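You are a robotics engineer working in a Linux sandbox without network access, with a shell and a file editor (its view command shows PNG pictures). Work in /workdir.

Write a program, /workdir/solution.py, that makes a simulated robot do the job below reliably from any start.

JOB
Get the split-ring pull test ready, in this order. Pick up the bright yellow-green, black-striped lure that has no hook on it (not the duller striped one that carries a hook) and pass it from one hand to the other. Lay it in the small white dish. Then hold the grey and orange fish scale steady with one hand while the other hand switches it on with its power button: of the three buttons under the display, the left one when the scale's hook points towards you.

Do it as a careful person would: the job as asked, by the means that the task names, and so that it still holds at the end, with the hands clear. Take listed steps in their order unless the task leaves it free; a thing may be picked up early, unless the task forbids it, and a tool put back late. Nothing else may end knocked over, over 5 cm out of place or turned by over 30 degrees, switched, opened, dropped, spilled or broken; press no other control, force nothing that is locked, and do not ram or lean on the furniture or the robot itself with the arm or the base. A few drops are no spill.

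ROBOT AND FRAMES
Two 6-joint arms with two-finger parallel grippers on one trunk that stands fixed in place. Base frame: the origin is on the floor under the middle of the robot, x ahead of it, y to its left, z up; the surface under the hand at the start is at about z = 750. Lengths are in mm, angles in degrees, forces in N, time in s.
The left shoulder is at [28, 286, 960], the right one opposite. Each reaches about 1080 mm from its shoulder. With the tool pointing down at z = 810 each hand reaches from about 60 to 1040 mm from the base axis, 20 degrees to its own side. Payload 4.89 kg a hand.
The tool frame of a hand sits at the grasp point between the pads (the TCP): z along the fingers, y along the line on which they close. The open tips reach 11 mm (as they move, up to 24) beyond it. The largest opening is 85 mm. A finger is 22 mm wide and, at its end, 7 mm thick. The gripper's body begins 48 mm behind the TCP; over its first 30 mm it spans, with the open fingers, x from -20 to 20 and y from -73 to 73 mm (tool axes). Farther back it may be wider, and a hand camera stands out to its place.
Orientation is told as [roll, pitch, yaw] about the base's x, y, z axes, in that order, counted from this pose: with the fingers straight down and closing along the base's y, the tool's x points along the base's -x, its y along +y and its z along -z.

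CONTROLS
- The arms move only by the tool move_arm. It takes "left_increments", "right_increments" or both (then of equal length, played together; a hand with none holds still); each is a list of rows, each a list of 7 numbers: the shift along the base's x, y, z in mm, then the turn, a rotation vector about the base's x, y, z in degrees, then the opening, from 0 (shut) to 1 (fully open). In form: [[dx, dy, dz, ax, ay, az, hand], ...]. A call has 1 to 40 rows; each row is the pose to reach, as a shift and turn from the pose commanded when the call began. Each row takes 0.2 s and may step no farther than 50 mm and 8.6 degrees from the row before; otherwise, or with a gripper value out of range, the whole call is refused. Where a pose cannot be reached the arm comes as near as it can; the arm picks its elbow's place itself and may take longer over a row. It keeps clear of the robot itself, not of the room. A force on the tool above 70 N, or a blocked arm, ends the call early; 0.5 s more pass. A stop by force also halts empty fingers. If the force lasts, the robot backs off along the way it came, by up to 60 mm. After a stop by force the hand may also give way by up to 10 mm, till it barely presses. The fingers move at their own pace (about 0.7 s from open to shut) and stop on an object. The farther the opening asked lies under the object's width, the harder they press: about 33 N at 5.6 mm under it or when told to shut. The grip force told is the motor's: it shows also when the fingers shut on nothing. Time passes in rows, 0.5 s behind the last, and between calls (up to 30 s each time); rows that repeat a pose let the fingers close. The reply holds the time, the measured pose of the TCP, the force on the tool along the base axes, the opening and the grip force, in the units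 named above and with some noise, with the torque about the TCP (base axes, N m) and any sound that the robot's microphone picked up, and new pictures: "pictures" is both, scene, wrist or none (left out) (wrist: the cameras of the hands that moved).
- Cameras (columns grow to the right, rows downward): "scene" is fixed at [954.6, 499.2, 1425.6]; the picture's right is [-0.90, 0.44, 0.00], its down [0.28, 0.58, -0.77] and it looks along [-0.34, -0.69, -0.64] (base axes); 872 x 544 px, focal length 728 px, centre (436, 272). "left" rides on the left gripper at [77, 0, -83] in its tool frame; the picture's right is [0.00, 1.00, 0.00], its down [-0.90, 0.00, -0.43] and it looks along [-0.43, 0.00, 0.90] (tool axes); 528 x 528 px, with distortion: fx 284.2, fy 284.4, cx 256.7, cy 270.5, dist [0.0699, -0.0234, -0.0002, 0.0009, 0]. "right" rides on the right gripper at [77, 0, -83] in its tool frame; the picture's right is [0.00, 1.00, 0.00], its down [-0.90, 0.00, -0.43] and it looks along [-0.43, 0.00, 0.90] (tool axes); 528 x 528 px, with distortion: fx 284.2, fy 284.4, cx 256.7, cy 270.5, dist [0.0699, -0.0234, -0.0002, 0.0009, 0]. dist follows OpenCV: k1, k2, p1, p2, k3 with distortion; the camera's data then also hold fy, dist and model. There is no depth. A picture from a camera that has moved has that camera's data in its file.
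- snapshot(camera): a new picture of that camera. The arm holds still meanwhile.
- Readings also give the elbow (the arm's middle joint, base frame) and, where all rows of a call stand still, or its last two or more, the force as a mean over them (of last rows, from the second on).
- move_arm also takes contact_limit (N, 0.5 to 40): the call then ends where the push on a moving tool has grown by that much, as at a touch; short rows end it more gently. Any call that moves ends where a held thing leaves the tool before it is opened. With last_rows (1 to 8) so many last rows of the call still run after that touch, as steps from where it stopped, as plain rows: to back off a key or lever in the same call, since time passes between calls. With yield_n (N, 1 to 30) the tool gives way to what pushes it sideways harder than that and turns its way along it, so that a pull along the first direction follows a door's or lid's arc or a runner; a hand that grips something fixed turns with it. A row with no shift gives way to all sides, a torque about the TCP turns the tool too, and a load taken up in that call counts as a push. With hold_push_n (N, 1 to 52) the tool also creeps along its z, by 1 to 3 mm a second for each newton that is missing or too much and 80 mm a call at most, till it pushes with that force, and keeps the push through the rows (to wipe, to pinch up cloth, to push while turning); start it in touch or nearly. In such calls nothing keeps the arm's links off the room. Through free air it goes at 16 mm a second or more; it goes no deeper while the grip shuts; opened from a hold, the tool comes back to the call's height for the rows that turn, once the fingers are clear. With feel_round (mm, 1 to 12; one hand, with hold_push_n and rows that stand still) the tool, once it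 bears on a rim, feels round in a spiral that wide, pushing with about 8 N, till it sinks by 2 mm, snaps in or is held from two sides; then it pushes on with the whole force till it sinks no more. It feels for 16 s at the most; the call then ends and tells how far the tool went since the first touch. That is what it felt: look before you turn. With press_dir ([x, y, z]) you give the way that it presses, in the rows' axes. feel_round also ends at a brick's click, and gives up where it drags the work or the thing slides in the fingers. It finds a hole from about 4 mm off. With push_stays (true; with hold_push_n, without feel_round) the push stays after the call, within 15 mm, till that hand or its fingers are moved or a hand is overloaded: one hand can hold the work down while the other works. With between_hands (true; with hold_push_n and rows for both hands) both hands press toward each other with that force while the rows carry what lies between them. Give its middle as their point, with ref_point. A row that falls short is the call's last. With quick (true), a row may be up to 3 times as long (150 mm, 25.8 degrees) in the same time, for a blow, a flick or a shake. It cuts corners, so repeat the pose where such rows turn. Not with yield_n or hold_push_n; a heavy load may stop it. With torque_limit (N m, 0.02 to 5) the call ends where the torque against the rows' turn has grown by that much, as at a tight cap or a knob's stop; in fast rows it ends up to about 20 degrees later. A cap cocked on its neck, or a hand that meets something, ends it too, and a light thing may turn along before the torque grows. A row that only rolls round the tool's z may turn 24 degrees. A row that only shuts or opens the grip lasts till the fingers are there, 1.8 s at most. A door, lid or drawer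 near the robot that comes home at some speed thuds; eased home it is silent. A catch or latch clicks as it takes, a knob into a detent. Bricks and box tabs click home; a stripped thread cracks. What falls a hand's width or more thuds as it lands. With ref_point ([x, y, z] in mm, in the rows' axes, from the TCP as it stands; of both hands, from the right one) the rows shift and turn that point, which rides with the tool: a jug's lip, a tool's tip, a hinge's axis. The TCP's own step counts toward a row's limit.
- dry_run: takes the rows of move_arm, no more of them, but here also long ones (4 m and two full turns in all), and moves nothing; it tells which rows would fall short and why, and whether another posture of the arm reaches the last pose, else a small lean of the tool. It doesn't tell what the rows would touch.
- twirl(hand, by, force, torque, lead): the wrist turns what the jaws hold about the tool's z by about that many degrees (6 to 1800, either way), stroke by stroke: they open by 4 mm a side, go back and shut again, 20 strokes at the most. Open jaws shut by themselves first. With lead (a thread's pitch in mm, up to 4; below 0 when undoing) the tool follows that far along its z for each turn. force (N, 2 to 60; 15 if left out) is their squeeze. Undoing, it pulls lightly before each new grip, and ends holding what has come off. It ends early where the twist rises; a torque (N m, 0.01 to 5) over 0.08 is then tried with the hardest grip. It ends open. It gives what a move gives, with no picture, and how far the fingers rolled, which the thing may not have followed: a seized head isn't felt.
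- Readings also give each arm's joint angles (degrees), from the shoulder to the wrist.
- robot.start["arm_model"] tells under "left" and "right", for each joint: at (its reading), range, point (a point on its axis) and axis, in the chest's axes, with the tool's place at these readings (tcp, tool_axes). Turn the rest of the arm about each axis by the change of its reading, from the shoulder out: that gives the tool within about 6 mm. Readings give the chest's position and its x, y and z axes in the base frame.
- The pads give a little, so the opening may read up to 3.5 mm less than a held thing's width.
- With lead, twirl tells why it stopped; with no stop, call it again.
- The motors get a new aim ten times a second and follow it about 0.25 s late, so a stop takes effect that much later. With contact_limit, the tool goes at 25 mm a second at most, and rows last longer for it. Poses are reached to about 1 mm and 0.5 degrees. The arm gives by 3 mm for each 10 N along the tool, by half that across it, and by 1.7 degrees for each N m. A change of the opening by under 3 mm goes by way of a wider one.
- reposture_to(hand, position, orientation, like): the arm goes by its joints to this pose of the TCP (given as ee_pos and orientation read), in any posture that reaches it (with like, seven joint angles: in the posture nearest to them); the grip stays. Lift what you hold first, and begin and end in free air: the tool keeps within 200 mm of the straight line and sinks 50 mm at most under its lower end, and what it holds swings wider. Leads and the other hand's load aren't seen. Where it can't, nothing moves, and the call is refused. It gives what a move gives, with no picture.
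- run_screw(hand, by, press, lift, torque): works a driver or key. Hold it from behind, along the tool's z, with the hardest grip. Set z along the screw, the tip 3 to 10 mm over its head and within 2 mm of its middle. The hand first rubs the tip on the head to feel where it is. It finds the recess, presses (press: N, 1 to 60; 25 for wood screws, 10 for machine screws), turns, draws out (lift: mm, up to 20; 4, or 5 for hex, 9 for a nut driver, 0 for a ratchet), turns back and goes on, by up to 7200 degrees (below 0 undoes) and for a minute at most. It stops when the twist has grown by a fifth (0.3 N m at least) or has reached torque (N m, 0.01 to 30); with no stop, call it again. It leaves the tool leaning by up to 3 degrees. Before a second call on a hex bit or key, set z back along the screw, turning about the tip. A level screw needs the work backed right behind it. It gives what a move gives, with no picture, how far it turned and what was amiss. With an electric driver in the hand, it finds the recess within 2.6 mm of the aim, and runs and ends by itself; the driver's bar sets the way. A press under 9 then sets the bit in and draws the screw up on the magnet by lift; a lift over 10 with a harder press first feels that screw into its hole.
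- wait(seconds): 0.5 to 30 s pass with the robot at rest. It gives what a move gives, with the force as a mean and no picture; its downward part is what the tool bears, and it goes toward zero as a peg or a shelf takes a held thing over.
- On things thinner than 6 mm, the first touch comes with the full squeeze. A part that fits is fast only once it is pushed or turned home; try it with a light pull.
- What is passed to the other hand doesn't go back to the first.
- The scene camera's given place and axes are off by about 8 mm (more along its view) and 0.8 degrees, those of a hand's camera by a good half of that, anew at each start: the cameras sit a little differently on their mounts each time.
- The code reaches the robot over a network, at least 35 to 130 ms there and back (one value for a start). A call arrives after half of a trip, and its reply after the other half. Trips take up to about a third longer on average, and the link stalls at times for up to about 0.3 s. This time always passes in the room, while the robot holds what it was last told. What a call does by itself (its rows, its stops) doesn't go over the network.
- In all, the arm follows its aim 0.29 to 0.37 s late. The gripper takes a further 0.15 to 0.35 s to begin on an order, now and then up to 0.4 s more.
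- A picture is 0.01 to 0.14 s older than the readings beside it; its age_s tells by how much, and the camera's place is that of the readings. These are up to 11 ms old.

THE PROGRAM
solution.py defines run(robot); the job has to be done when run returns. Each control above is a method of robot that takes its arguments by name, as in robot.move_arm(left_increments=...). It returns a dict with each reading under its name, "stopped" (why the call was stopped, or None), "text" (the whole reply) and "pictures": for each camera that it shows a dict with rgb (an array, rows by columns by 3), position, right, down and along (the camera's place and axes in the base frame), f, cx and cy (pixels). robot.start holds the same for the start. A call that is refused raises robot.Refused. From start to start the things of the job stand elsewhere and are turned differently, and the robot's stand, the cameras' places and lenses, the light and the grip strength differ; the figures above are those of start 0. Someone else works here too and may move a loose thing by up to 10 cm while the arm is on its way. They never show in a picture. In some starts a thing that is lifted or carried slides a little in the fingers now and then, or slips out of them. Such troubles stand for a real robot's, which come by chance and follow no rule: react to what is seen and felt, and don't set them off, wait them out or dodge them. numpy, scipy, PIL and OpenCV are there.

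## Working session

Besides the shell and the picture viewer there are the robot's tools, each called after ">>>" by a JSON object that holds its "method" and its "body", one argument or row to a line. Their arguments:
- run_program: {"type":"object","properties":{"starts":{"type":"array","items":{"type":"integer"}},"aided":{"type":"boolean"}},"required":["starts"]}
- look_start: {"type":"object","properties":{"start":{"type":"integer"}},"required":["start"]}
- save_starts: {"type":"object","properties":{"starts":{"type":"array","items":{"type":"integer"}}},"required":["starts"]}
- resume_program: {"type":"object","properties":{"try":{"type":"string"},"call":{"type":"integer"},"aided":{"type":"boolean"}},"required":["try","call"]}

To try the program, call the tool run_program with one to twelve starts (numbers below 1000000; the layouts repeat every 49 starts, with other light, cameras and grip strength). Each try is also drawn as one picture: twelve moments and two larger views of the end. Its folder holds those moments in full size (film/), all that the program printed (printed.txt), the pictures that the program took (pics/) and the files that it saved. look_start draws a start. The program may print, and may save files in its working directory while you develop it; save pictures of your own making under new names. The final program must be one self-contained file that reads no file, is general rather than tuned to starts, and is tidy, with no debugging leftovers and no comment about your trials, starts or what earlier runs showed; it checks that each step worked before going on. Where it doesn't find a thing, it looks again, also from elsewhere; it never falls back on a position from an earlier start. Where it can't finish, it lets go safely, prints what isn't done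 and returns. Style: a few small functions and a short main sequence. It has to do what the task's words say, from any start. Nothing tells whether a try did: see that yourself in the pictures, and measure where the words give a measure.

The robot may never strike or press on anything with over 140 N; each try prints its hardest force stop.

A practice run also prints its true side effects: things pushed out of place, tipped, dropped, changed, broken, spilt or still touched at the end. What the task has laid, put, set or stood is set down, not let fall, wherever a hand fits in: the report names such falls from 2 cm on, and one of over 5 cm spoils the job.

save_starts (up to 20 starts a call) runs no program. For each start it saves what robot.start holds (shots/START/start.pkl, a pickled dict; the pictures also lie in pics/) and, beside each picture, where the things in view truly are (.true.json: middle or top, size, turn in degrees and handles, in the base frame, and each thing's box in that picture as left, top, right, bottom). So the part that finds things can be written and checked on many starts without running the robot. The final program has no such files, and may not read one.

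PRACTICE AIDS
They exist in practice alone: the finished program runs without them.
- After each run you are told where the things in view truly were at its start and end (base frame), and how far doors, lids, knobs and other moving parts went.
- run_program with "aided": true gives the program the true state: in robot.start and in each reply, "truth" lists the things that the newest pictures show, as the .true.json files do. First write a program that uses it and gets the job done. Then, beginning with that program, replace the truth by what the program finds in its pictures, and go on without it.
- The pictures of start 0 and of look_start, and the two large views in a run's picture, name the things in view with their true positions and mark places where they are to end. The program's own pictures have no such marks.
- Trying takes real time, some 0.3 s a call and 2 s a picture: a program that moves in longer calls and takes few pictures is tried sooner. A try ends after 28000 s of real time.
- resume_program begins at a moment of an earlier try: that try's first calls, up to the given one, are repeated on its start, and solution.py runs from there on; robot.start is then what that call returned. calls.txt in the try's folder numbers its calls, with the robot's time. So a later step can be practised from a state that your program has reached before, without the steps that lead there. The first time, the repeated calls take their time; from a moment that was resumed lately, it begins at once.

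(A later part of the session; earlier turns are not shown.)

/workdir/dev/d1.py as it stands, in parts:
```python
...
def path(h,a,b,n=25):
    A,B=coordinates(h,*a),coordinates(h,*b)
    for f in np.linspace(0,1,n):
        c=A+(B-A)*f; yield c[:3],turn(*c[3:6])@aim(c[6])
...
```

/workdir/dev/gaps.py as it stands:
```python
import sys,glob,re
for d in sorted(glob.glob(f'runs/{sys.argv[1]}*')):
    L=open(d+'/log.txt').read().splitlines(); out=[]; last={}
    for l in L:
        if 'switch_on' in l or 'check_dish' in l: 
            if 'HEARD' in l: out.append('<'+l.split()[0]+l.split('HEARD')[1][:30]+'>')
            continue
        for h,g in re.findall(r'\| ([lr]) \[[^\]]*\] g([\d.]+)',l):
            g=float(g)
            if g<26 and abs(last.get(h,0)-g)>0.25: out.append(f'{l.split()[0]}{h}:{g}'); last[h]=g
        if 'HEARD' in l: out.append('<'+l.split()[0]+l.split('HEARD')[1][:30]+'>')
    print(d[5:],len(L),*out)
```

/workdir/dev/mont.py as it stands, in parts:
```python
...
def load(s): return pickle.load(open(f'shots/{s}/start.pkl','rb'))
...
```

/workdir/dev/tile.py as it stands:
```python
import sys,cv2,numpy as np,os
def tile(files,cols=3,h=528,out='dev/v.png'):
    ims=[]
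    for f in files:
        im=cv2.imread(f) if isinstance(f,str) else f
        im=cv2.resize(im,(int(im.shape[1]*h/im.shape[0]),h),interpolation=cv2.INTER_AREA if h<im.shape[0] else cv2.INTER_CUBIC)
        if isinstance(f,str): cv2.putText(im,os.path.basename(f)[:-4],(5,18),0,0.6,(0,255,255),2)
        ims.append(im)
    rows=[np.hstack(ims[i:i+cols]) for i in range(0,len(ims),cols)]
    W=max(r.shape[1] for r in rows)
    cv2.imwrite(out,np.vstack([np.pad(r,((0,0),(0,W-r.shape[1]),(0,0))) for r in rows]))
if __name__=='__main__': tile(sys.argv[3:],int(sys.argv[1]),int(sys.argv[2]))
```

>>> {"method": "run_program", "body": {
  "starts": [1,3,12,8,9,19,20,22]
}}

```text
start 1: the program ran to its end; ended at 221 s after 120 calls; force stops 0; side effects: none; picture: runs/013_start1/film.png
truly, at the start (base frame, mm): lime lure middle [570.0, 137.0, 756.0], turned 154.0 degrees; trinket dish middle [612.0, -113.0, 762.0], turned -73.0 degrees; fish scale middle [955.0, -85.0, 764.0], turned -91.0 degrees; scale power button middle [948.0, -68.0, 780.0], slid to -0.0 (shut 0.0, open 2.0); treble hook middle [900.0, 146.0, 757.0], turned 170.0 degrees; treble hook middle [908.0, 96.0, 757.0], turned 175.0 degrees; shad lure middle [934.0, 131.0, 757.0], turned -99.0 degrees; charging cord middle [910.0, 465.0, 755.0]; scale hook middle [831.0, -83.0, 757.0], turned to -0.1 degrees (shut -100.0, open 100.0); earphone lead middle [992.0, 326.0, 751.0]; scale ring middle [857.0, -84.0, 764.0], turned to 15.1 degrees (shut -100.0, open 100.0); load stem middle [868.0, -84.0, 764.0], slid to -0.0 (shut -1.0, open 6.0); perch lure middle [1021.0, 216.0, 757.0], turned -81.0 degrees; lamp shade middle [1064.0, 399.0, 999.0], turned to -0.0 degrees (shut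 -35.0, open 50.0); small link pack middle [967.0, 65.0, 754.0], turned -77.0 degrees; left earbud cord middle [1006.0, 379.0, 753.0]
truly, at the end (base frame, mm): lime lure middle [609.0, -107.0, 768.0], turned 3.0 degrees; trinket dish middle [611.0, -112.0, 762.0], turned -75.0 degrees; fish scale middle [956.0, -85.0, 764.0], turned -91.0 degrees; scale power button middle [950.0, -67.0, 780.0], slid to -0.0 (shut 0.0, open 2.0); charging cord middle [910.0, 465.0, 755.0]; laptop charger middle [575.0, 740.0, 800.0], turned -90.0 degrees; earphone lead middle [992.0, 326.0, 751.0]; earbud middle [985.0, 437.0, 756.0], turned 125.0 degrees; shad lure middle [934.0, 131.0, 757.0], turned -99.0 degrees; left earbud cord middle [1006.0, 379.0, 753.0]; scale hook middle [832.0, -83.0, 757.0], turned to 2.5 degrees (shut -100.0, open 100.0)
truly, parts that move: scale power button slides from 0 (shut) to 2 (open) mm: -0 at the start, -0 to 1.4 on the way, -0 at the end; scale hook turns from -100 (shut) to 100 (open) degrees: -0.1 at the start, -0.1 to 2.5 on the way, 2.5 at the end; scale ring turns from -100 (shut) to 100 (open) degrees: 15.1 at the start, 15 to 15.1 on the way, 15.1 at the end; load stem slides from -1 (shut) to 6 (open) mm: -0 at the start, -0 to -0 on the way, -0 at the end; lamp shade turns from -35 (shut) to 50 (open) degrees: -0 at the start, -0 to -0 on the way, -0 at the end; battery lid turns from 0 (shut) to 120 (open) degrees: -0 at the start, -0 to -0 on the way, -0 at the end; scale zero button slides from 0 (shut) to 2 (open) mm: -0 at the start, -0 to -0 on the way, -0 at the end; link pack lid turns from 0 (shut) to 170 (open) degrees: -0 at the start, -0 to -0 on the way, -0 at the end
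FAULT mid
pass_lure: slip
FAULT overdish
lay_in_dish: slip
lay_in_dish: the lure slipped out on the way down
Done.

start 3: the program ran to its end; ended at 172 s after 85 calls; force stops 0; side effects: none; picture: runs/013_start3/film.png
truly, at the start (base frame, mm): lime lure middle [680.0, 80.0, 756.0], turned 6.0 degrees; trinket dish middle [705.0, -304.0, 762.0], turned -167.0 degrees; fish scale middle [935.0, 34.0, 764.0], turned -103.0 degrees; scale power button middle [932.0, 52.0, 780.0], slid to -0.0 (shut 0.0, open 2.0); scale hook middle [814.0, 62.0, 757.0], turned to -0.1 degrees (shut -100.0, open 100.0); scale ring middle [840.0, 56.0, 764.0], turned to 15.1 degrees (shut -100.0, open 100.0); load stem middle [850.0, 53.0, 764.0], slid to -0.0 (shut -1.0, open 6.0); treble hook middle [900.0, 246.0, 757.0], turned 170.0 degrees; battery lid middle [882.0, 46.0, 778.0], turned to -0.0 degrees (shut 0.0, open 120.0); treble hook middle [908.0, 196.0, 757.0], turned 175.0 degrees
truly, at the end (base frame, mm): lime lure middle [707.0, -304.0, 768.0], turned 2.0 degrees; trinket dish middle [705.0, -304.0, 762.0], turned -167.0 degrees; fish scale middle [936.0, 35.0, 764.0], turned -102.0 degrees; scale power button middle [933.0, 54.0, 780.0], slid to -0.0 (shut 0.0, open 2.0); scale hook middle [815.0, 62.0, 757.0], turned to -0.9 degrees (shut -100.0, open 100.0); scale ring middle [841.0, 55.0, 764.0], turned to 15.1 degrees (shut -100.0, open 100.0); load stem middle [851.0, 53.0, 764.0], slid to -0.0 (shut -1.0, open 6.0); battery lid catch middle [865.0, 35.0, 778.0], turned to -0.0 degrees (shut 0.0, open 30.0); battery lid middle [883.0, 46.0, 778.0], turned to -0.0 degrees (shut 0.0, open 120.0)
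truly, parts that move: scale power button slides from 0 (shut) to 2 (open) mm: -0 at the start, -0 to 1.5 on the way, -0 at the end; scale hook turns from -100 (shut) to 100 (open) degrees: -0.1 at the start, -4.3 to -0.1 on the way, -0.9 at the end; scale ring turns from -100 (shut) to 100 (open) degrees: 15.1 at the start, 15.1 to 15.2 on the way, 15.1 at the end; load stem slides from -1 (shut) to 6 (open) mm: -0 at the start, -0 to -0 on the way, -0 at the end; battery lid turns from 0 (shut) to 120 (open) degrees: -0 at the start, -0 to -0 on the way, -0 at the end; battery lid catch turns from 0 (shut) to 30 (open) degrees: -0 at the start, -0 to -0 on the way, -0 at the end; scale zero button slides from 0 (shut) to 2 (open) mm: -0 at the start, -0 to -0 on the way, -0 at the end; scale unit button slides from 0 (shut) to 2 (open) mm: -0 at the start, -0 to -0 on the way, -0 at the end
FAULT meet
pass_lure: slip
lay_in_dish: the right camera does not show what it came for
Done.

start 12: the program ran to its end; ended at 222 s after 116 calls; force stops 0; side effects: none; picture: runs/013_start12/film.png
truly, at the start (base frame, mm): lime lure middle [558.0, 26.0, 756.0], turned -135.0 degrees; trinket dish middle [740.0, -80.0, 762.0], turned 113.0 degrees; fish scale middle [976.0, 1.0, 764.0], turned -94.0 degrees; scale power button middle [970.0, 19.0, 780.0], slid to -0.0 (shut 0.0, open 2.0); treble hook middle [900.0, 196.0, 757.0], turned 170.0 degrees; treble hook middle [908.0, 146.0, 757.0], turned 175.0 degrees; shad lure middle [934.0, 181.0, 757.0], turned -99.0 degrees; scale hook middle [852.0, 9.0, 757.0], turned to -0.1 degrees (shut -100.0, open 100.0); battery lid middle [921.0, 4.0, 778.0], turned to -0.0 degrees (shut 0.0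, open 120.0); small link pack middle [967.0, 115.0, 754.0], turned -77.0 degrees; link pack lid middle [1003.0, 120.0, 760.0], turned to -0.0 degrees (shut 0.0, open 170.0); scale zero button middle [969.0, 2.0, 780.0], slid to -0.0 (shut 0.0, open 2.0); perch lure middle [1021.0, 266.0, 757.0], turned -81.0 degrees; treble hook middle [1029.0, 200.0, 758.0], turned -88.0 degrees; scale unit button middle [968.0, -16.0, 780.0], slid to -0.0 (shut 0.0, open 2.0); earphone lead middle [992.0, 376.0, 751.0]
truly, at the end (base frame, mm): lime lure middle [743.0, -82.0, 768.0], turned -4.0 degrees; trinket dish middle [742.0, -80.0, 762.0], turned 112.0 degrees; fish scale middle [973.0, 1.0, 764.0], turned -93.0 degrees; scale power button middle [968.0, 19.0, 780.0], slid to -0.0 (shut 0.0, open 2.0); treble hook middle [900.0, 196.0, 757.0], turned 170.0 degrees; charging cord middle [910.0, 515.0, 755.0]; treble hook middle [908.0, 146.0, 757.0], turned 175.0 degrees; shad lure middle [934.0, 181.0, 757.0], turned -99.0 degrees; earphone lead middle [992.0, 376.0, 751.0]; earbud middle [985.0, 487.0, 756.0], turned 125.0 degrees; left earbud cord middle [1006.0, 429.0, 753.0]
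truly, parts that move: scale power button slides from 0 (shut) to 2 (open) mm: -0 at the start, -0 to 1.4 on the way, -0 at the end; scale hook turns from -100 (shut) to 100 (open) degrees: -0.1 at the start, -0.4 to 1.5 on the way, -0.4 at the end; battery lid turns from 0 (shut) to 120 (open) degrees: -0 at the start, -0 to -0 on the way, -0 at the end; link pack lid turns from 0 (shut) to 170 (open) degrees: -0 at the start, -0 to -0 on the way, -0 at the end; scale zero button slides from 0 (shut) to 2 (open) mm: -0 at the start, -0 to -0 on the way, -0 at the end; scale unit button slides from 0 (shut) to 2 (open) mm: -0 at the start, -0 to -0 on the way, -0 at the end; scroll wheel turns from 0 (shut) to 360 (open) degrees: 0 at the start, 0 to 0 on the way, 0 at the end; load stem slides from -1 (shut) to 6 (open) mm: -0 at the start, -0 to -0 on the way, 0 at the end
FAULT indish
pass_lure: slip
pass_lure: the lure is not seen in the left hand
FAULT after
Done.

start 8: the program ran to its end; ended at 201 s after 93 calls; force stops 0; side effects: none; picture: runs/013_start8/film.png
truly, at the start (base frame, mm): lime lure middle [764.0, 327.0, 756.0], turned -155.0 degrees; trinket dish middle [615.0, -88.0, 762.0], turned 4.0 degrees; fish scale middle [955.0, -35.0, 764.0], turned -91.0 degrees; scale power button middle [948.0, -18.0, 780.0], slid to -0.0 (shut 0.0, open 2.0); scale hook middle [831.0, -33.0, 757.0], turned to -0.1 degrees (shut -100.0, open 100.0); load stem middle [868.0, -34.0, 764.0], slid to -0.0 (shut -1.0, open 6.0); battery lid middle [900.0, -35.0, 778.0], turned to -0.0 degrees (shut 0.0, open 120.0); scale unit button middle [948.0, -53.0, 780.0], slid to -0.0 (shut 0.0, open 2.0); scale zero button middle [948.0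, -35.0, 780.0], slid to -0.0 (shut 0.0, open 2.0); mouse pad middle [1009.0, -195.0, 751.0], turned -91.0 degrees; computer mouse middle [1028.0, -173.0, 771.0], turned -80.0 degrees; treble hook middle [900.0, 196.0, 757.0], turned 170.0 degrees; scroll wheel middle [1052.0, -169.0, 774.0], turned to 0.0 degrees (shut 0.0, open 360.0); treble hook middle [908.0, 146.0, 757.0], turned 175.0 degrees; shad lure middle [934.0, 181.0, 757.0], turned -99.0 degrees
truly, at the end (base frame, mm): lime lure middle [611.0, -85.0, 768.0], turned 2.0 degrees; trinket dish middle [612.0, -86.0, 762.0], turned 3.0 degrees; fish scale middle [957.0, -33.0, 764.0], turned -91.0 degrees; scale power button middle [951.0, -15.0, 780.0], slid to -0.0 (shut 0.0, open 2.0); treble hook middle [900.0, 196.0, 757.0], turned 170.0 degrees; charging cord middle [910.0, 515.0, 755.0]; treble hook middle [908.0, 146.0, 757.0], turned 175.0 degrees; shad lure middle [934.0, 181.0, 757.0], turned -99.0 degrees
truly, parts that move: scale power button slides from 0 (shut) to 2 (open) mm: -0 at the start, -0 to 1.4 on the way, -0 at the end; scale hook turns from -100 (shut) to 100 (open) degrees: -0.1 at the start, -0.1 to 3.8 on the way, 3.1 at the end; load stem slides from -1 (shut) to 6 (open) mm: -0 at the start, -0 to -0 on the way, -0 at the end; battery lid turns from 0 (shut) to 120 (open) degrees: -0 at the start, -0 to -0 on the way, -0 at the end; scale unit button slides from 0 (shut) to 2 (open) mm: -0 at the start, -0 to -0 on the way, -0 at the end; scale zero button slides from 0 (shut) to 2 (open) mm: -0 at the start, -0 to -0 on the way, -0 at the end; scroll wheel turns from 0 (shut) to 360 (open) degrees: 0 at the start, 0 to 0 on the way, 0 at the end; link pack lid turns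 from 0 (shut) to 170 (open) degrees: -0 at the start, -0 to -0 on the way, -0 at the end
pass_lure: the lure is not between the fingers
lay_in_dish: the dish is not under the hand
switch_on_scale: stopped in row 3 (right hand): the force on the tool changed by as much as was asked; the commanded pose now lies on the row's line, as far along as the tool got
Done.

start 9: the program ran to its end; ended at 197 s after 94 calls; force stops 0; side effects: none; picture: runs/013_start9/film.png
truly, at the start (base frame, mm): lime lure middle [719.0, -45.0, 756.0], turned -127.0 degrees; trinket dish middle [551.0, -264.0, 762.0], turned -104.0 degrees; fish scale middle [955.0, -35.0, 764.0], turned -91.0 degrees; scale power button middle [948.0, -18.0, 780.0], slid to -0.0 (shut 0.0, open 2.0); treble hook middle [900.0, 196.0, 757.0], turned 170.0 degrees; shad lure middle [934.0, 181.0, 757.0], turned -99.0 degrees; scale hook middle [831.0, -33.0, 757.0], turned to -0.1 degrees (shut -100.0, open 100.0)
truly, at the end (base frame, mm): lime lure middle [550.0, -260.0, 768.0], turned 3.0 degrees; trinket dish middle [551.0, -263.0, 762.0], turned -103.0 degrees; fish scale middle [955.0, -36.0, 764.0], turned -91.0 degrees; scale power button middle [949.0, -19.0, 780.0], slid to -0.0 (shut 0.0, open 2.0); charging cord middle [910.0, 515.0, 755.0]; shad lure middle [934.0, 181.0, 757.0], turned -99.0 degrees; earphone lead middle [992.0, 376.0, 751.0]; earbud middle [985.0, 487.0, 756.0], turned 125.0 degrees; left earbud cord middle [1006.0, 429.0, 753.0]
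truly, parts that move: scale power button slides from 0 (shut) to 2 (open) mm: -0 at the start, -0 to 1.4 on the way, -0 at the end; scale hook turns from -100 (shut) to 100 (open) degrees: -0.1 at the start, -0.1 to 2.7 on the way, 0.6 at the end; battery lid turns from 0 (shut) to 120 (open) degrees: -0 at the start, -0 to -0 on the way, -0 at the end; scale unit button slides from 0 (shut) to 2 (open) mm: -0 at the start, -0 to -0 on the way, -0 at the end; scale zero button slides from 0 (shut) to 2 (open) mm: -0 at the start, -0 to -0 on the way, -0 at the end; link pack lid turns from 0 (shut) to 170 (open) degrees: -0 at the start, -0 to -0 on the way, -0 at the end; scroll wheel turns from 0 (shut) to 360 (open) degrees: 0 at the start, 0 to 0 on the way, 0 at the end; scale ring turns from -100 (shut) to 100 (open) degrees: 15.1 at the start, 15.1 to 18.4 on the way, 15.1 at the end
pass_lure: the lure is not between the fingers
lay_in_dish: the dish is not under the hand
switch_on_scale: the scale is not between the fingers
Done.

start 19: the program ran to its end; ended at 190 s after 91 calls; force stops 0; side effects: none; picture: runs/013_start19/film.png
truly, at the start (base frame, mm): lime lure middle [711.0, 301.0, 756.0], turned 168.0 degrees; trinket dish middle [598.0, -137.0, 762.0], turned 22.0 degrees; fish scale middle [955.0, -35.0, 764.0], turned -91.0 degrees; scale power button middle [948.0, -18.0, 780.0], slid to -0.0 (shut 0.0, open 2.0); treble hook middle [900.0, 196.0, 757.0], turned 170.0 degrees; scale hook middle [831.0, -33.0, 757.0], turned to -0.1 degrees (shut -100.0, open 100.0); scale ring middle [857.0, -34.0, 764.0], turned to 15.1 degrees (shut -100.0, open 100.0); battery lid catch middle [886.0, -49.0, 778.0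], turned to -0.0 degrees (shut 0.0, open 30.0); load stem middle [868.0, -34.0, 764.0], slid to -0.0 (shut -1.0, open 6.0); treble hook middle [908.0, 146.0, 757.0], turned 175.0 degrees; shad lure middle [934.0, 181.0, 757.0], turned -99.0 degrees; battery lid middle [900.0, -35.0, 778.0], turned to -0.0 degrees (shut 0.0, open 120.0); charging cord middle [910.0, 515.0, 755.0]; earphone lead middle [992.0, 376.0, 751.0]; scale unit button middle [948.0, -53.0, 780.0], slid to -0.0 (shut 0.0, open 2.0); scale zero button middle [948.0, -35.0, 780.0], slid to -0.0 (shut 0.0, open 2.0)
truly, at the end (base frame, mm): lime lure middle [597.0, -137.0, 768.0], turned -4.0 degrees; trinket dish middle [598.0, -137.0, 762.0], turned 22.0 degrees; fish scale middle [955.0, -35.0, 764.0], turned -91.0 degrees; scale power button middle [949.0, -17.0, 780.0], slid to -0.0 (shut 0.0, open 2.0); treble hook middle [900.0, 196.0, 757.0], turned 170.0 degrees; charging cord middle [910.0, 515.0, 755.0]; treble hook middle [908.0, 146.0, 757.0], turned 175.0 degrees; shad lure middle [934.0, 181.0, 757.0], turned -99.0 degrees; earphone lead middle [992.0, 376.0, 751.0]; earbud middle [985.0, 487.0, 756.0], turned 125.0 degrees; left earbud cord middle [1006.0, 429.0, 753.0]
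truly, parts that move: scale power button slides from 0 (shut) to 2 (open) mm: -0 at the start, -0 to 1.4 on the way, -0 at the end; scale hook turns from -100 (shut) to 100 (open) degrees: -0.1 at the start, -0.1 to 0.4 on the way, 0.4 at the end; scale ring turns from -100 (shut) to 100 (open) degrees: 15.1 at the start, 15 to 15.1 on the way, 15.1 at the end; battery lid catch turns from 0 (shut) to 30 (open) degrees: -0 at the start, -0 to -0 on the way, -0 at the end; load stem slides from -1 (shut) to 6 (open) mm: -0 at the start, -0 to -0 on the way, -0 at the end; battery lid turns from 0 (shut) to 120 (open) degrees: -0 at the start, -0 to -0 on the way, -0 at the end; scale unit button slides from 0 (shut) to 2 (open) mm: -0 at the start, -0 to -0 on the way, -0 at the end; scale zero button slides from 0 (shut) to 2 (open) mm: -0 at the start, -0 to -0 on the way, -0 at the end
FAULT miss
pass_lure: the right hand closed on nothing
Done.

start 20: the program ran to its end; ended at 151 s after 66 calls; force stops 0; side effects: none; picture: runs/013_start20/film.png
truly, at the start (base frame, mm): lime lure middle [696.0, 141.0, 756.0], turned 107.0 degrees; trinket dish middle [650.0, -184.0, 762.0], turned 169.0 degrees; fish scale middle [905.0, 15.0, 764.0], turned -91.0 degrees; scale power button middle [899.0, 32.0, 780.0], slid to -0.0 (shut 0.0, open 2.0); scale hook middle [781.0, 17.0, 757.0], turned to -0.1 degrees (shut -100.0, open 100.0); scale ring middle [807.0, 16.0, 764.0], turned to 15.1 degrees (shut -100.0, open 100.0); load stem middle [818.0, 16.0, 764.0], slid to -0.0 (shut -1.0, open 6.0); treble hook middle [858.0, 196.0, 757.0], turned 175.0 degrees; treble hook middle [850.0, 246.0, 757.0], turned 170.0 degrees; battery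 lid middle [850.0, 15.0, 778.0], turned to -0.0 degrees (shut 0.0, open 120.0); shad lure middle [884.0, 231.0, 757.0], turned -99.0 degrees
truly, at the end (base frame, mm): lime lure middle [650.0, -184.0, 768.0], turned -2.0 degrees; trinket dish middle [650.0, -184.0, 762.0], turned 169.0 degrees; fish scale middle [906.0, 15.0, 764.0], turned -90.0 degrees; scale power button middle [900.0, 33.0, 780.0], slid to -0.0 (shut 0.0, open 2.0); treble hook middle [850.0, 246.0, 757.0], turned 170.0 degrees; treble hook middle [858.0, 196.0, 757.0], turned 175.0 degrees; shad lure middle [884.0, 231.0, 757.0], turned -99.0 degrees; charging cord middle [860.0, 565.0, 755.0]; earphone lead middle [942.0, 426.0, 751.0]; perch lure middle [971.0, 316.0, 757.0], turned -81.0 degrees; small link pack middle [917.0, 165.0, 754.0], turned -77.0 degrees; left earbud cord middle [956.0, 479.0, 753.0]; scale hook middle [782.0, 16.0, 757.0], turned to -0.5 degrees (shut -100.0, open 100.0); earbud middle [935.0, 537.0, 756.0], turned 125.0 degrees; pliers middle [992.0, -502.0, 758.0], turned -82.0 degrees; scale ring middle [809.0, 16.0, 764.0], turned to 15.1 degrees (shut -100.0, open 100.0)
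truly, parts that move: scale power button slides from 0 (shut) to 2 (open) mm: -0 at the start, -0 to 1.4 on the way, -0 at the end; scale hook turns from -100 (shut) to 100 (open) degrees: -0.1 at the start, -2.8 to -0.1 on the way, -0.5 at the end; scale ring turns from -100 (shut) to 100 (open) degrees: 15.1 at the start, 15.1 to 16.9 on the way, 15.1 at the end; load stem slides from -1 (shut) to 6 (open) mm: -0 at the start, -0 to -0 on the way, 0 at the end; battery lid turns from 0 (shut) to 120 (open) degrees: -0 at the start, -0 to -0 on the way, -0 at the end; scale zero button slides from 0 (shut) to 2 (open) mm: -0 at the start, -0 to -0 on the way, -0 at the end; scale unit button slides from 0 (shut) to 2 (open) mm: -0 at the start, -0 to -0 on the way, -0 at the end; link pack lid turns from 0 (shut) to 170 (open) degrees: -0 at the start, -0 to -0 on the way, -0 at the end
Done.

start 22: the program ran to its end; ended at 142 s after 74 calls; force stops 0; side effects: none; picture: runs/013_start22/film.png
truly, at the start (base frame, mm): lime lure middle [603.0, 48.0, 756.0], turned 59.0 degrees; trinket dish middle [551.0, -241.0, 762.0], turned -169.0 degrees; fish scale middle [935.0, 32.0, 764.0], turned -98.0 degrees; scale power button middle [931.0, 51.0, 780.0], slid to -0.0 (shut 0.0, open 2.0); scale hook middle [813.0, 51.0, 757.0], turned to -0.1 degrees (shut -100.0, open 100.0); treble hook middle [900.0, 246.0, 757.0], turned 170.0 degrees; scale ring middle [839.0, 46.0, 764.0], turned to 15.1 degrees (shut -100.0, open 100.0); load stem middle [849.0, 45.0, 764.0], slid to -0.0 (shut -1.0, open 6.0); battery lid middle [881.0, 40.0, 778.0], turned to -0.0 degrees (shut 0.0, open 120.0)
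truly, at the end (base frame, mm): lime lure middle [549.0, -234.0, 768.0], turned 0.0 degrees; trinket dish middle [549.0, -240.0, 762.0], turned -170.0 degrees; fish scale middle [936.0, 34.0, 764.0], turned -97.0 degrees; scale power button middle [931.0, 52.0, 780.0], slid to -0.0 (shut 0.0, open 2.0); scale hook middle [813.0, 50.0, 757.0], turned to -1.2 degrees (shut -100.0, open 100.0); scale ring middle [839.0, 46.0, 764.0], turned to 15.1 degrees (shut -100.0, open 100.0); load stem middle [849.0, 45.0, 764.0], slid to -0.0 (shut -1.0, open 6.0); battery lid catch middle [865.0, 28.0, 778.0], turned to -0.0 degrees (shut 0.0, open 30.0); battery lid middle [882.0, 41.0, 778.0], turned to -0.0 degrees (shut 0.0, open 120.0)
truly, parts that move: scale power button slides from 0 (shut) to 2 (open) mm: -0 at the start, -0 to 1.5 on the way, -0 at the end; scale hook turns from -100 (shut) to 100 (open) degrees: -0.1 at the start, -2.8 to -0.1 on the way, -1.2 at the end; scale ring turns from -100 (shut) to 100 (open) degrees: 15.1 at the start, 15.1 to 15.1 on the way, 15.1 at the end; load stem slides from -1 (shut) to 6 (open) mm: -0 at the start, -0 to -0 on the way, -0 at the end; battery lid turns from 0 (shut) to 120 (open) degrees: -0 at the start, -0 to -0 on the way, -0 at the end; scale unit button slides from 0 (shut) to 2 (open) mm: -0 at the start, -0 to -0 on the way, -0 at the end; scale zero button slides from 0 (shut) to 2 (open) mm: -0 at the start, -0 to -0 on the way, -0 at the end; scroll wheel turns from 0 (shut) to 360 (open) degrees: 0 at the start, 0 to 0 on the way, 0 at the end
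lay_in_dish: the right camera does not show what it came for
Done.
```

```bash
cd /workdir; python3 dev/gaps.py 013 | cut -c1-260; sed -n '44,76p' runs/013_start1/log.txt | sed 's/STOP stopped in row/STOP/' | cut -c1-150; ls runs/013_start1/pics/*t.png | xargs -n1 basename | tr '\n' ' '; echo; ls runs/013_start12/pics/*t.png | xargs -n1 basename | tr '\n' ' '
```

```text
013_start1 120 12l:17.2 <15 thud> 16l:0.0 28l:17.1 35r:19.6 44r:0.0 57r:11.2 64r:0.0 78r:14.0 85r:11.6 <103 click> 118l:0.1
013_start12 116 12l:16.6 20l:0.0 32l:12.6 33l:12.0 34l:11.4 38l:10.9 40l:10.5 43l:25.8 53l:16.3 60r:19.5 65r:0.2 76r:14.2 78r:13.1 <99 click> 114l:0.0
013_start19 91 12l:17.0 36l:17.4 43r:19.8 <74 click> 89l:0.0
013_start20 66 14l:23.4 21r:19.2 <49 click> 64l:0.1
013_start22 74 12l:13.7 19r:19.6 <52 click, click> <57 click> 72l:0.0
013_start3 85 12l:16.7 16l:0.0 28l:17.4 35r:19.7 <68 click> 83l:0.0
013_start8 93 23l:16.4 30r:19.7 62l:0.1 <76 click>
013_start9 94 23l:17.4 30r:19.5 42r:19.1 63l:0.0 <77 click>
44 t=90.5 lay_in_dish>put_down>move>drop>grip | r [597, -111, 861] g0.0 F[0, 0, 0]
45 t=91.5 withdraw | l [602, 350, 989] g50.3 F[0, 0, 0] | r [599, -111, 922] g0.0 F[0, 0, -1]
46 t=94.0 withdraw | l [599, 351, 930] g50.3 F[0, 0, 1] | r [600, -422, 929] g0.0 F[0, 0, -1]
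47 t=None withdraw
48 t=95.0 lay_in_dish>move>move | l [599, 351, 930] g50.3 F[1, 0, 0]
49 t=97.8 lay_in_dish>pick>pick_up>home>home_in>move>move | r [618, -117, 850] g41.6 F[0, -1, 0]
50 t=98.7 lay_in_dish>pick>pick_up>home>home_in>look | r [618, -117, 850] g41.6 F[0, 0, 1]
51 t=99.6 lay_in_dish>pick>pick_up>home>home_in>move>move | r [587, -116, 853] g41.6 F[0, 0, 0]
52 t=100.5 lay_in_dish>pick>pick_up>home>home_in>look | r [587, -115, 853] g41.6 F[-1, 1, 0]
53 t=103.6 lay_in_dish>pick>pick_up>move>move | r [587, -115, 795] g41.6 F[0, -1, 0]
54 t=105.4 lay_in_dish>pick>pick_up>shift | r [588, -115, 789] g41.6 F[1, 0, 1] STOP 6 (right hand): the force on the tool changed by as much as was a
55 t=106.3 lay_in_dish>pick>pick_up>shift | r [588, -115, 791] g41.6 F[0, 0, 0]
56 t=107.2 lay_in_dish>pick>pick_up>look | r [588, -115, 791] g41.6 F[0, 0, 1]
57 t=109.3 lay_in_dish>pick>pick_up>grip | r [588, -115, 795] g11.2 F[0, -1, 6]
58 t=110.4 lay_in_dish>pick>pick_up>shift | r [587, -115, 842] g11.2 F[1, 0, 0]
59 t=112.1 lay_in_dish>home>home_in>move>move | r [629, -118, 861] g11.2 F[0, 0, 1]
60 t=113.0 lay_in_dish>home>home_in>look | r [629, -118, 861] g11.2 F[0, -1, 0]
61 t=114.0 lay_in_dish>home>home_in>move>move | r [595, -113, 860] g11.2 F[0, 0, 0]
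62 t=114.9 lay_in_dish>home>home_in>look | r [595, -113, 860] g11.2 F[0, 0, 0]
63 t=117.2 lay_in_dish>put_down>move>move | r [596, -113, 822] g11.2 F[0, -1, 0]
64 t=118.6 lay_in_dish>put_down | r [595, -113, 818] g0.0 F[0, 0, 0] STOP 5 (right hand): the held thing left the tool; the commanded pose is now the 
65 t=119.5 lay_in_dish>look | r [595, -113, 818] g0.0 F[0, 0, 0]
66 t=120.7 withdraw | l [600, 348, 990] g50.3 F[0, 0, 0] | r [596, -113, 877] g0.0 F[-1, 0, 0]
67 t=122.9 withdraw | l [600, 352, 930] g50.3 F[0, 0, 0] | r [598, -419, 930] g0.0 F[0, 0, 0]
68 t=None withdraw
69 t=123.9 lay_in_dish>move>move | l [600, 350, 929] g50.3 F[0, 0, 1]
70 t=127.4 lay_in_dish>pick>pick_up>home>home_in>move>move | r [620, -122, 854] g41.6 F[0, 0, 0]
71 t=129.1 lay_in_dish>pick>pick_up>home>home_in>look | r [620, -122, 854] g41.6 F[1, 0, 0]
72 t=130.1 lay_in_dish>pick>pick_up>home>home_in>move>move | r [590, -118, 851] g41.6 F[0, 0, 0]
73 t=131.0 lay_in_dish>pick>pick_up>home>home_in>look | r [590, -118, 851] g41.6 F[0, 0, 0]
74 t=134.0 lay_in_dish>pick>pick_up>move>move | r [590, -118, 793] g41.6 F[0, 0, -1]
75 t=135.8 lay_in_dish>pick>pick_up>shift | r [592, -119, 788] g41.6 F[1, 0, 0] STOP 6 (right hand): the force on the tool changed by as much as was a
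76 t=136.8 lay_in_dish>pick>pick_up>shift | r [592, -119, 791] g41.6 F[0, 0, 0]
000_left.png 000_right.png 002_left.png 003_right.png 007_left.png 009_left.png 014_left.png 028_left.png 030_left.png 035_left.png 041_left.png 042_right.png 053_right.png 055_right.png 064_right.png 067_right.png 072_right.png 077_right.png 079_right.png 083_right.png 089_right.png 092_right.png 096_right.png 101_right.png 103_right.png 107_right.png 113_right.png 116_left.png 118_left.png 120_left.png 125_left.png 131_left.png 141_right.png 143_right.png 
000_left.png 000_right.png 002_left.png 003_right.png 007_left.png 009_left.png 014_left.png 019_left.png 022_left.png 032_left.png 035_left.png 040_left.png 045_left.png 046_right.png 059_left.png 061_left.png 066_left.png 071_left.png 073_right.png 086_right.png 088_right.png 091_right.png 096_right.png 101_right.png 103_right.png 107_right.png 112_right.png 115_left.png 117_left.png 122_left.png 128_left.png 138_right.png 140_right.png 
```

```bash
cd /workdir; cat > dev/pp.py <<'E'
import sys,cv2; sys.path.insert(0,'dev')
from tile import tile
ims=[]; d=None
for a in sys.argv[3:]:
    if 'start' in a: d=a; continue
    im=cv2.imread(f'runs/{d}/pics/{int(a[:-1]):03d}_{dict(l="left",r="right",s="scene")[a[-1]]}.png')
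    if a[-1]!='s': im=im[130:450,100:420].copy()
    cv2.putText(im,d.split('start')[1]+' '+a,(4,20),0,.7,(255,255,0),2); ims.append(im)
tile(ims,int(sys.argv[1]),int(sys.argv[2]))
E
python3 dev/pp.py 6 250 013_start1 67r 72r 79r 83r 96r 103r 013_start12 35l 40l 45l 46r 59l 96r; grep -n "press_power" runs/013_start22/log.txt | sed 's/STOP stopped in row.*HEARD/STOP HEARD/' | cut -c1-170;  grep -h "click, click" runs/012_start228/log.txt | sed 's/STOP stopped in row.*HEARD/STOP HEARD/'
```

```text
49:49 t=95.7 switch_on_scale>press_power>home>home_in>move>move | l [929, 108, 852] g0.0 F[0, -1, 0]
50:50 t=96.6 switch_on_scale>press_power>home>home_in>look | l [929, 108, 852] g0.0 F[1, 0, 0]
51:51 t=100.5 switch_on_scale>press_power>move>move | l [928, 59, 815] g0.0 F[1, 0, 0]
52:52 t=104.4 switch_on_scale>press_power>shift | l [929, 60, 804] g0.0 F[0, 0, 2] STOP HEARD click, click
53:53 t=105.3 switch_on_scale>press_power>shift | l [929, 61, 818] g0.0 F[0, 0, 0]
54:54 t=108.2 switch_on_scale>press_power>home>home_in>move>move | l [929, 108, 850] g0.0 F[0, 0, 0]
55:55 t=109.0 switch_on_scale>press_power>home>home_in>look | l [929, 108, 850] g0.0 F[0, -1, 0]
56:56 t=112.9 switch_on_scale>press_power>move>move | l [933, 62, 817] g0.0 F[0, 0, 0]
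57:57 t=117.2 switch_on_scale>press_power>shift | l [931, 60, 804] g0.0 F[0, 0, 2] STOP HEARD click
58:58 t=118.0 switch_on_scale>press_power>shift | l [931, 60, 819] g0.0 F[1, 1, 0]
59:59 t=121.2 switch_on_scale>press_power>home>home_in>move>move | l [933, 108, 850] g0.0 F[0, 0, 0]
60:60 t=122.0 switch_on_scale>press_power>home>home_in>look | l [933, 108, 850] g0.0 F[0, 0, -1]
46 t=99.9 switch_on_scale>press_power>shift | l [1021, 36, 804] g0.0 F[0, 0, 2] STOP HEARD click, click
```

View /workdir/dev/v.png

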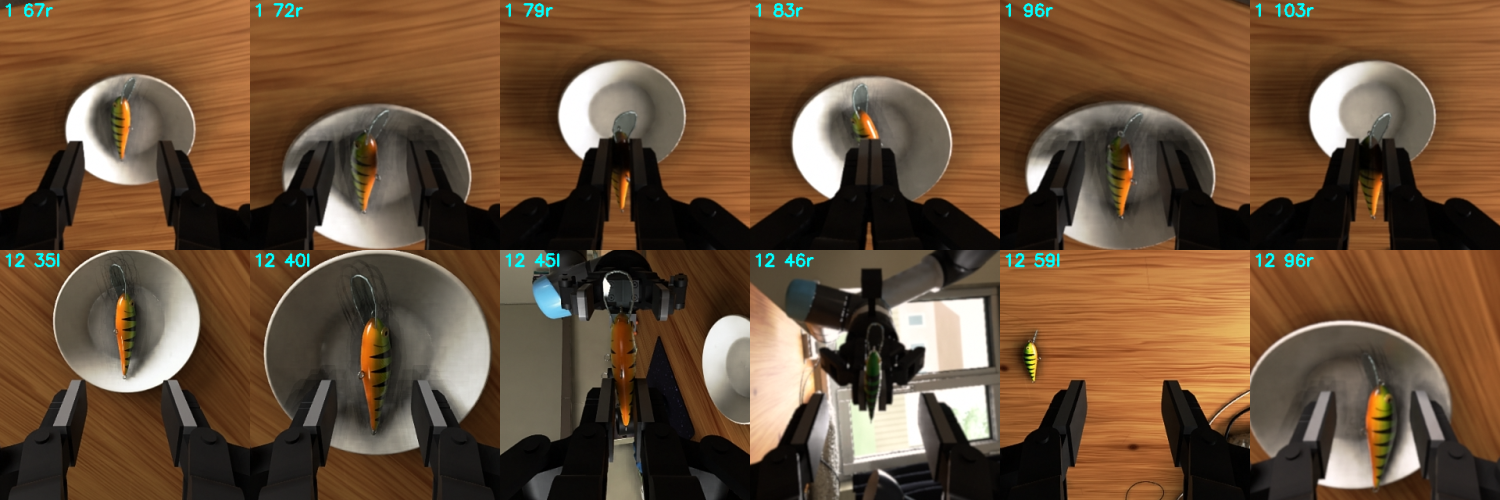

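```bash
cd /workdir; python3 - <<'E'
import sys,glob,cv2; sys.path.insert(0,'dev')
from tile import tile
ims=[]
for f in sorted(glob.glob('runs/013_start22/pics/*_left.png'))[-3:]+sorted(glob.glob('runs/012_start228/pics/*_left.png'))[-2:]:
    im=cv2.imread(f)[120:400,100:380].copy(); cv2.putText(im,f.split('start')[1].replace('/pics',''),(4,20),0,.6,(255,255,0),2); ims.append(im)
tile(ims,5,280)
E
grep -h "click" runs/01[123]*/log.txt | sed 's/STOP stopped in row/STOP/; s/(left hand).*HEARD//; s/switch_on_scale>press_power>shift//' | cut -c1-100 | column -c 200; sed -n 52p runs/013_start22/log.txt; sed -n 46p runs/013_start22/calls.txt; python3 - <<'E'
import pickle,glob
L=pickle.load(open('/workdir/runs/009_start1/log.pkl','rb'))
for r in L:
    if r.get('heard'): print(r['text'][:900]); print([t for t in r.get('truth',[]) if 'power' in t['name']])
import json
print([t for t in json.load(open('/workdir/shots/0/pics/000_scene.true.json'))['things'] if 'button' in t['name'] or t['name']=='fish scale'])
E
```

```text
52 t=104.4 switch_on_scale>press_power>shift | l [929, 60, 804] g0.0 F[0, 0, 2] STOP stopped in row 17 (left hand): the force on the tool changed by as much as was asked; the commanded pose now lies on the row's line, as far along as the tool got HEARD click, click
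46 90.0 s move_arm
t: 62.6
left_ee_pos: [946.3, -56.8, 804.1]
left_orientation: [25.1, 44.9, 132.4]
left_force: [0.5, -0.5, 1.5]
left_moment: [-0.04, 0.01, 0.0]
left_finger_gap: 0.0
left_gripper_force: 30.6
left_joint angles: [10.4, 83.0, 0.0, 20.2, 124.7, 43.6, 141.6]
left_elbow: [475.6, 338.4, 1011.5]
right_ee_pos: [877.0, -84.7, 775.8]
right_orientation: [-0.4, -35.0, -0.9]
right_force: [0.5, -0.1, 0.5]
right_moment: [0.01, -0.03, 0.0]
right_finger_gap: 72.1
right_gripper_force: 39.0
right_joint angles: [16.4, 59.6, 0.0, 71.3, 164.6, 100.2, 14.3]
right_elbow: [409.5, -312.8, 1177.1]
left joints allow a turn about the tool's z of: [310.0, -30.0]
chest position: [0.1, -0.1, 960.2]
chest axes: [[1.0, 0.0, 0.0001], [0.0, 1.0, 0.0], [-0.0001, 0.0, 1.0]]
heard: click
stopped in row 19 (left hand): the force on the tool changed by as much as was asked; the commanded pose now lies on the row's line, as far alon
[{'name': 'scale power button', 'centre': [949.0, -68.0, 779.0], 'moves': 'slides', 'axis': [0.0, 0.0, -1.0], 'now': 1.5, 'shut_open': [0.0, 2.0]}]
[{'name': 'fish scale', 'centre': [955.0, 15.0, 764.0], 'size': [72.0, 175.0, 29.0], 'yaw': -91.0, 'tilt': 0, 'foot_top_z': [750.0, 779.0], 'box': [146, 424, 322, 539]}, {'name': 'scale power button', 'centre': [949.0, 33.0, 780.0], 'moves': 'slides', 'axis': [0.0, 0.0, -1.0], 'now': -0.0, 'shut_open': [0.0, 2.0], 'box': [236, 472, 251, 487]}, {'name': 'scale zero button', 'centre': [948.0, 15.0, 780.0], 'moves': 'slides', 'axis': [0.0, 0.0, -1.0], 'now': -0.0, 'shut_open': [0.0, 2.0], 'box': [232, 460, 246, 474]}, {'name': 'scale unit button', 'centre': [948.0, -2.0, 780.0], 'moves': 'slides', 'axis': [0.0, 0.0, -1.0], 'now': -0.0, 'shut_open': [0.0, 2.0], 'box': [228, 447, 242, 461]}]bash: column: command not found
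```

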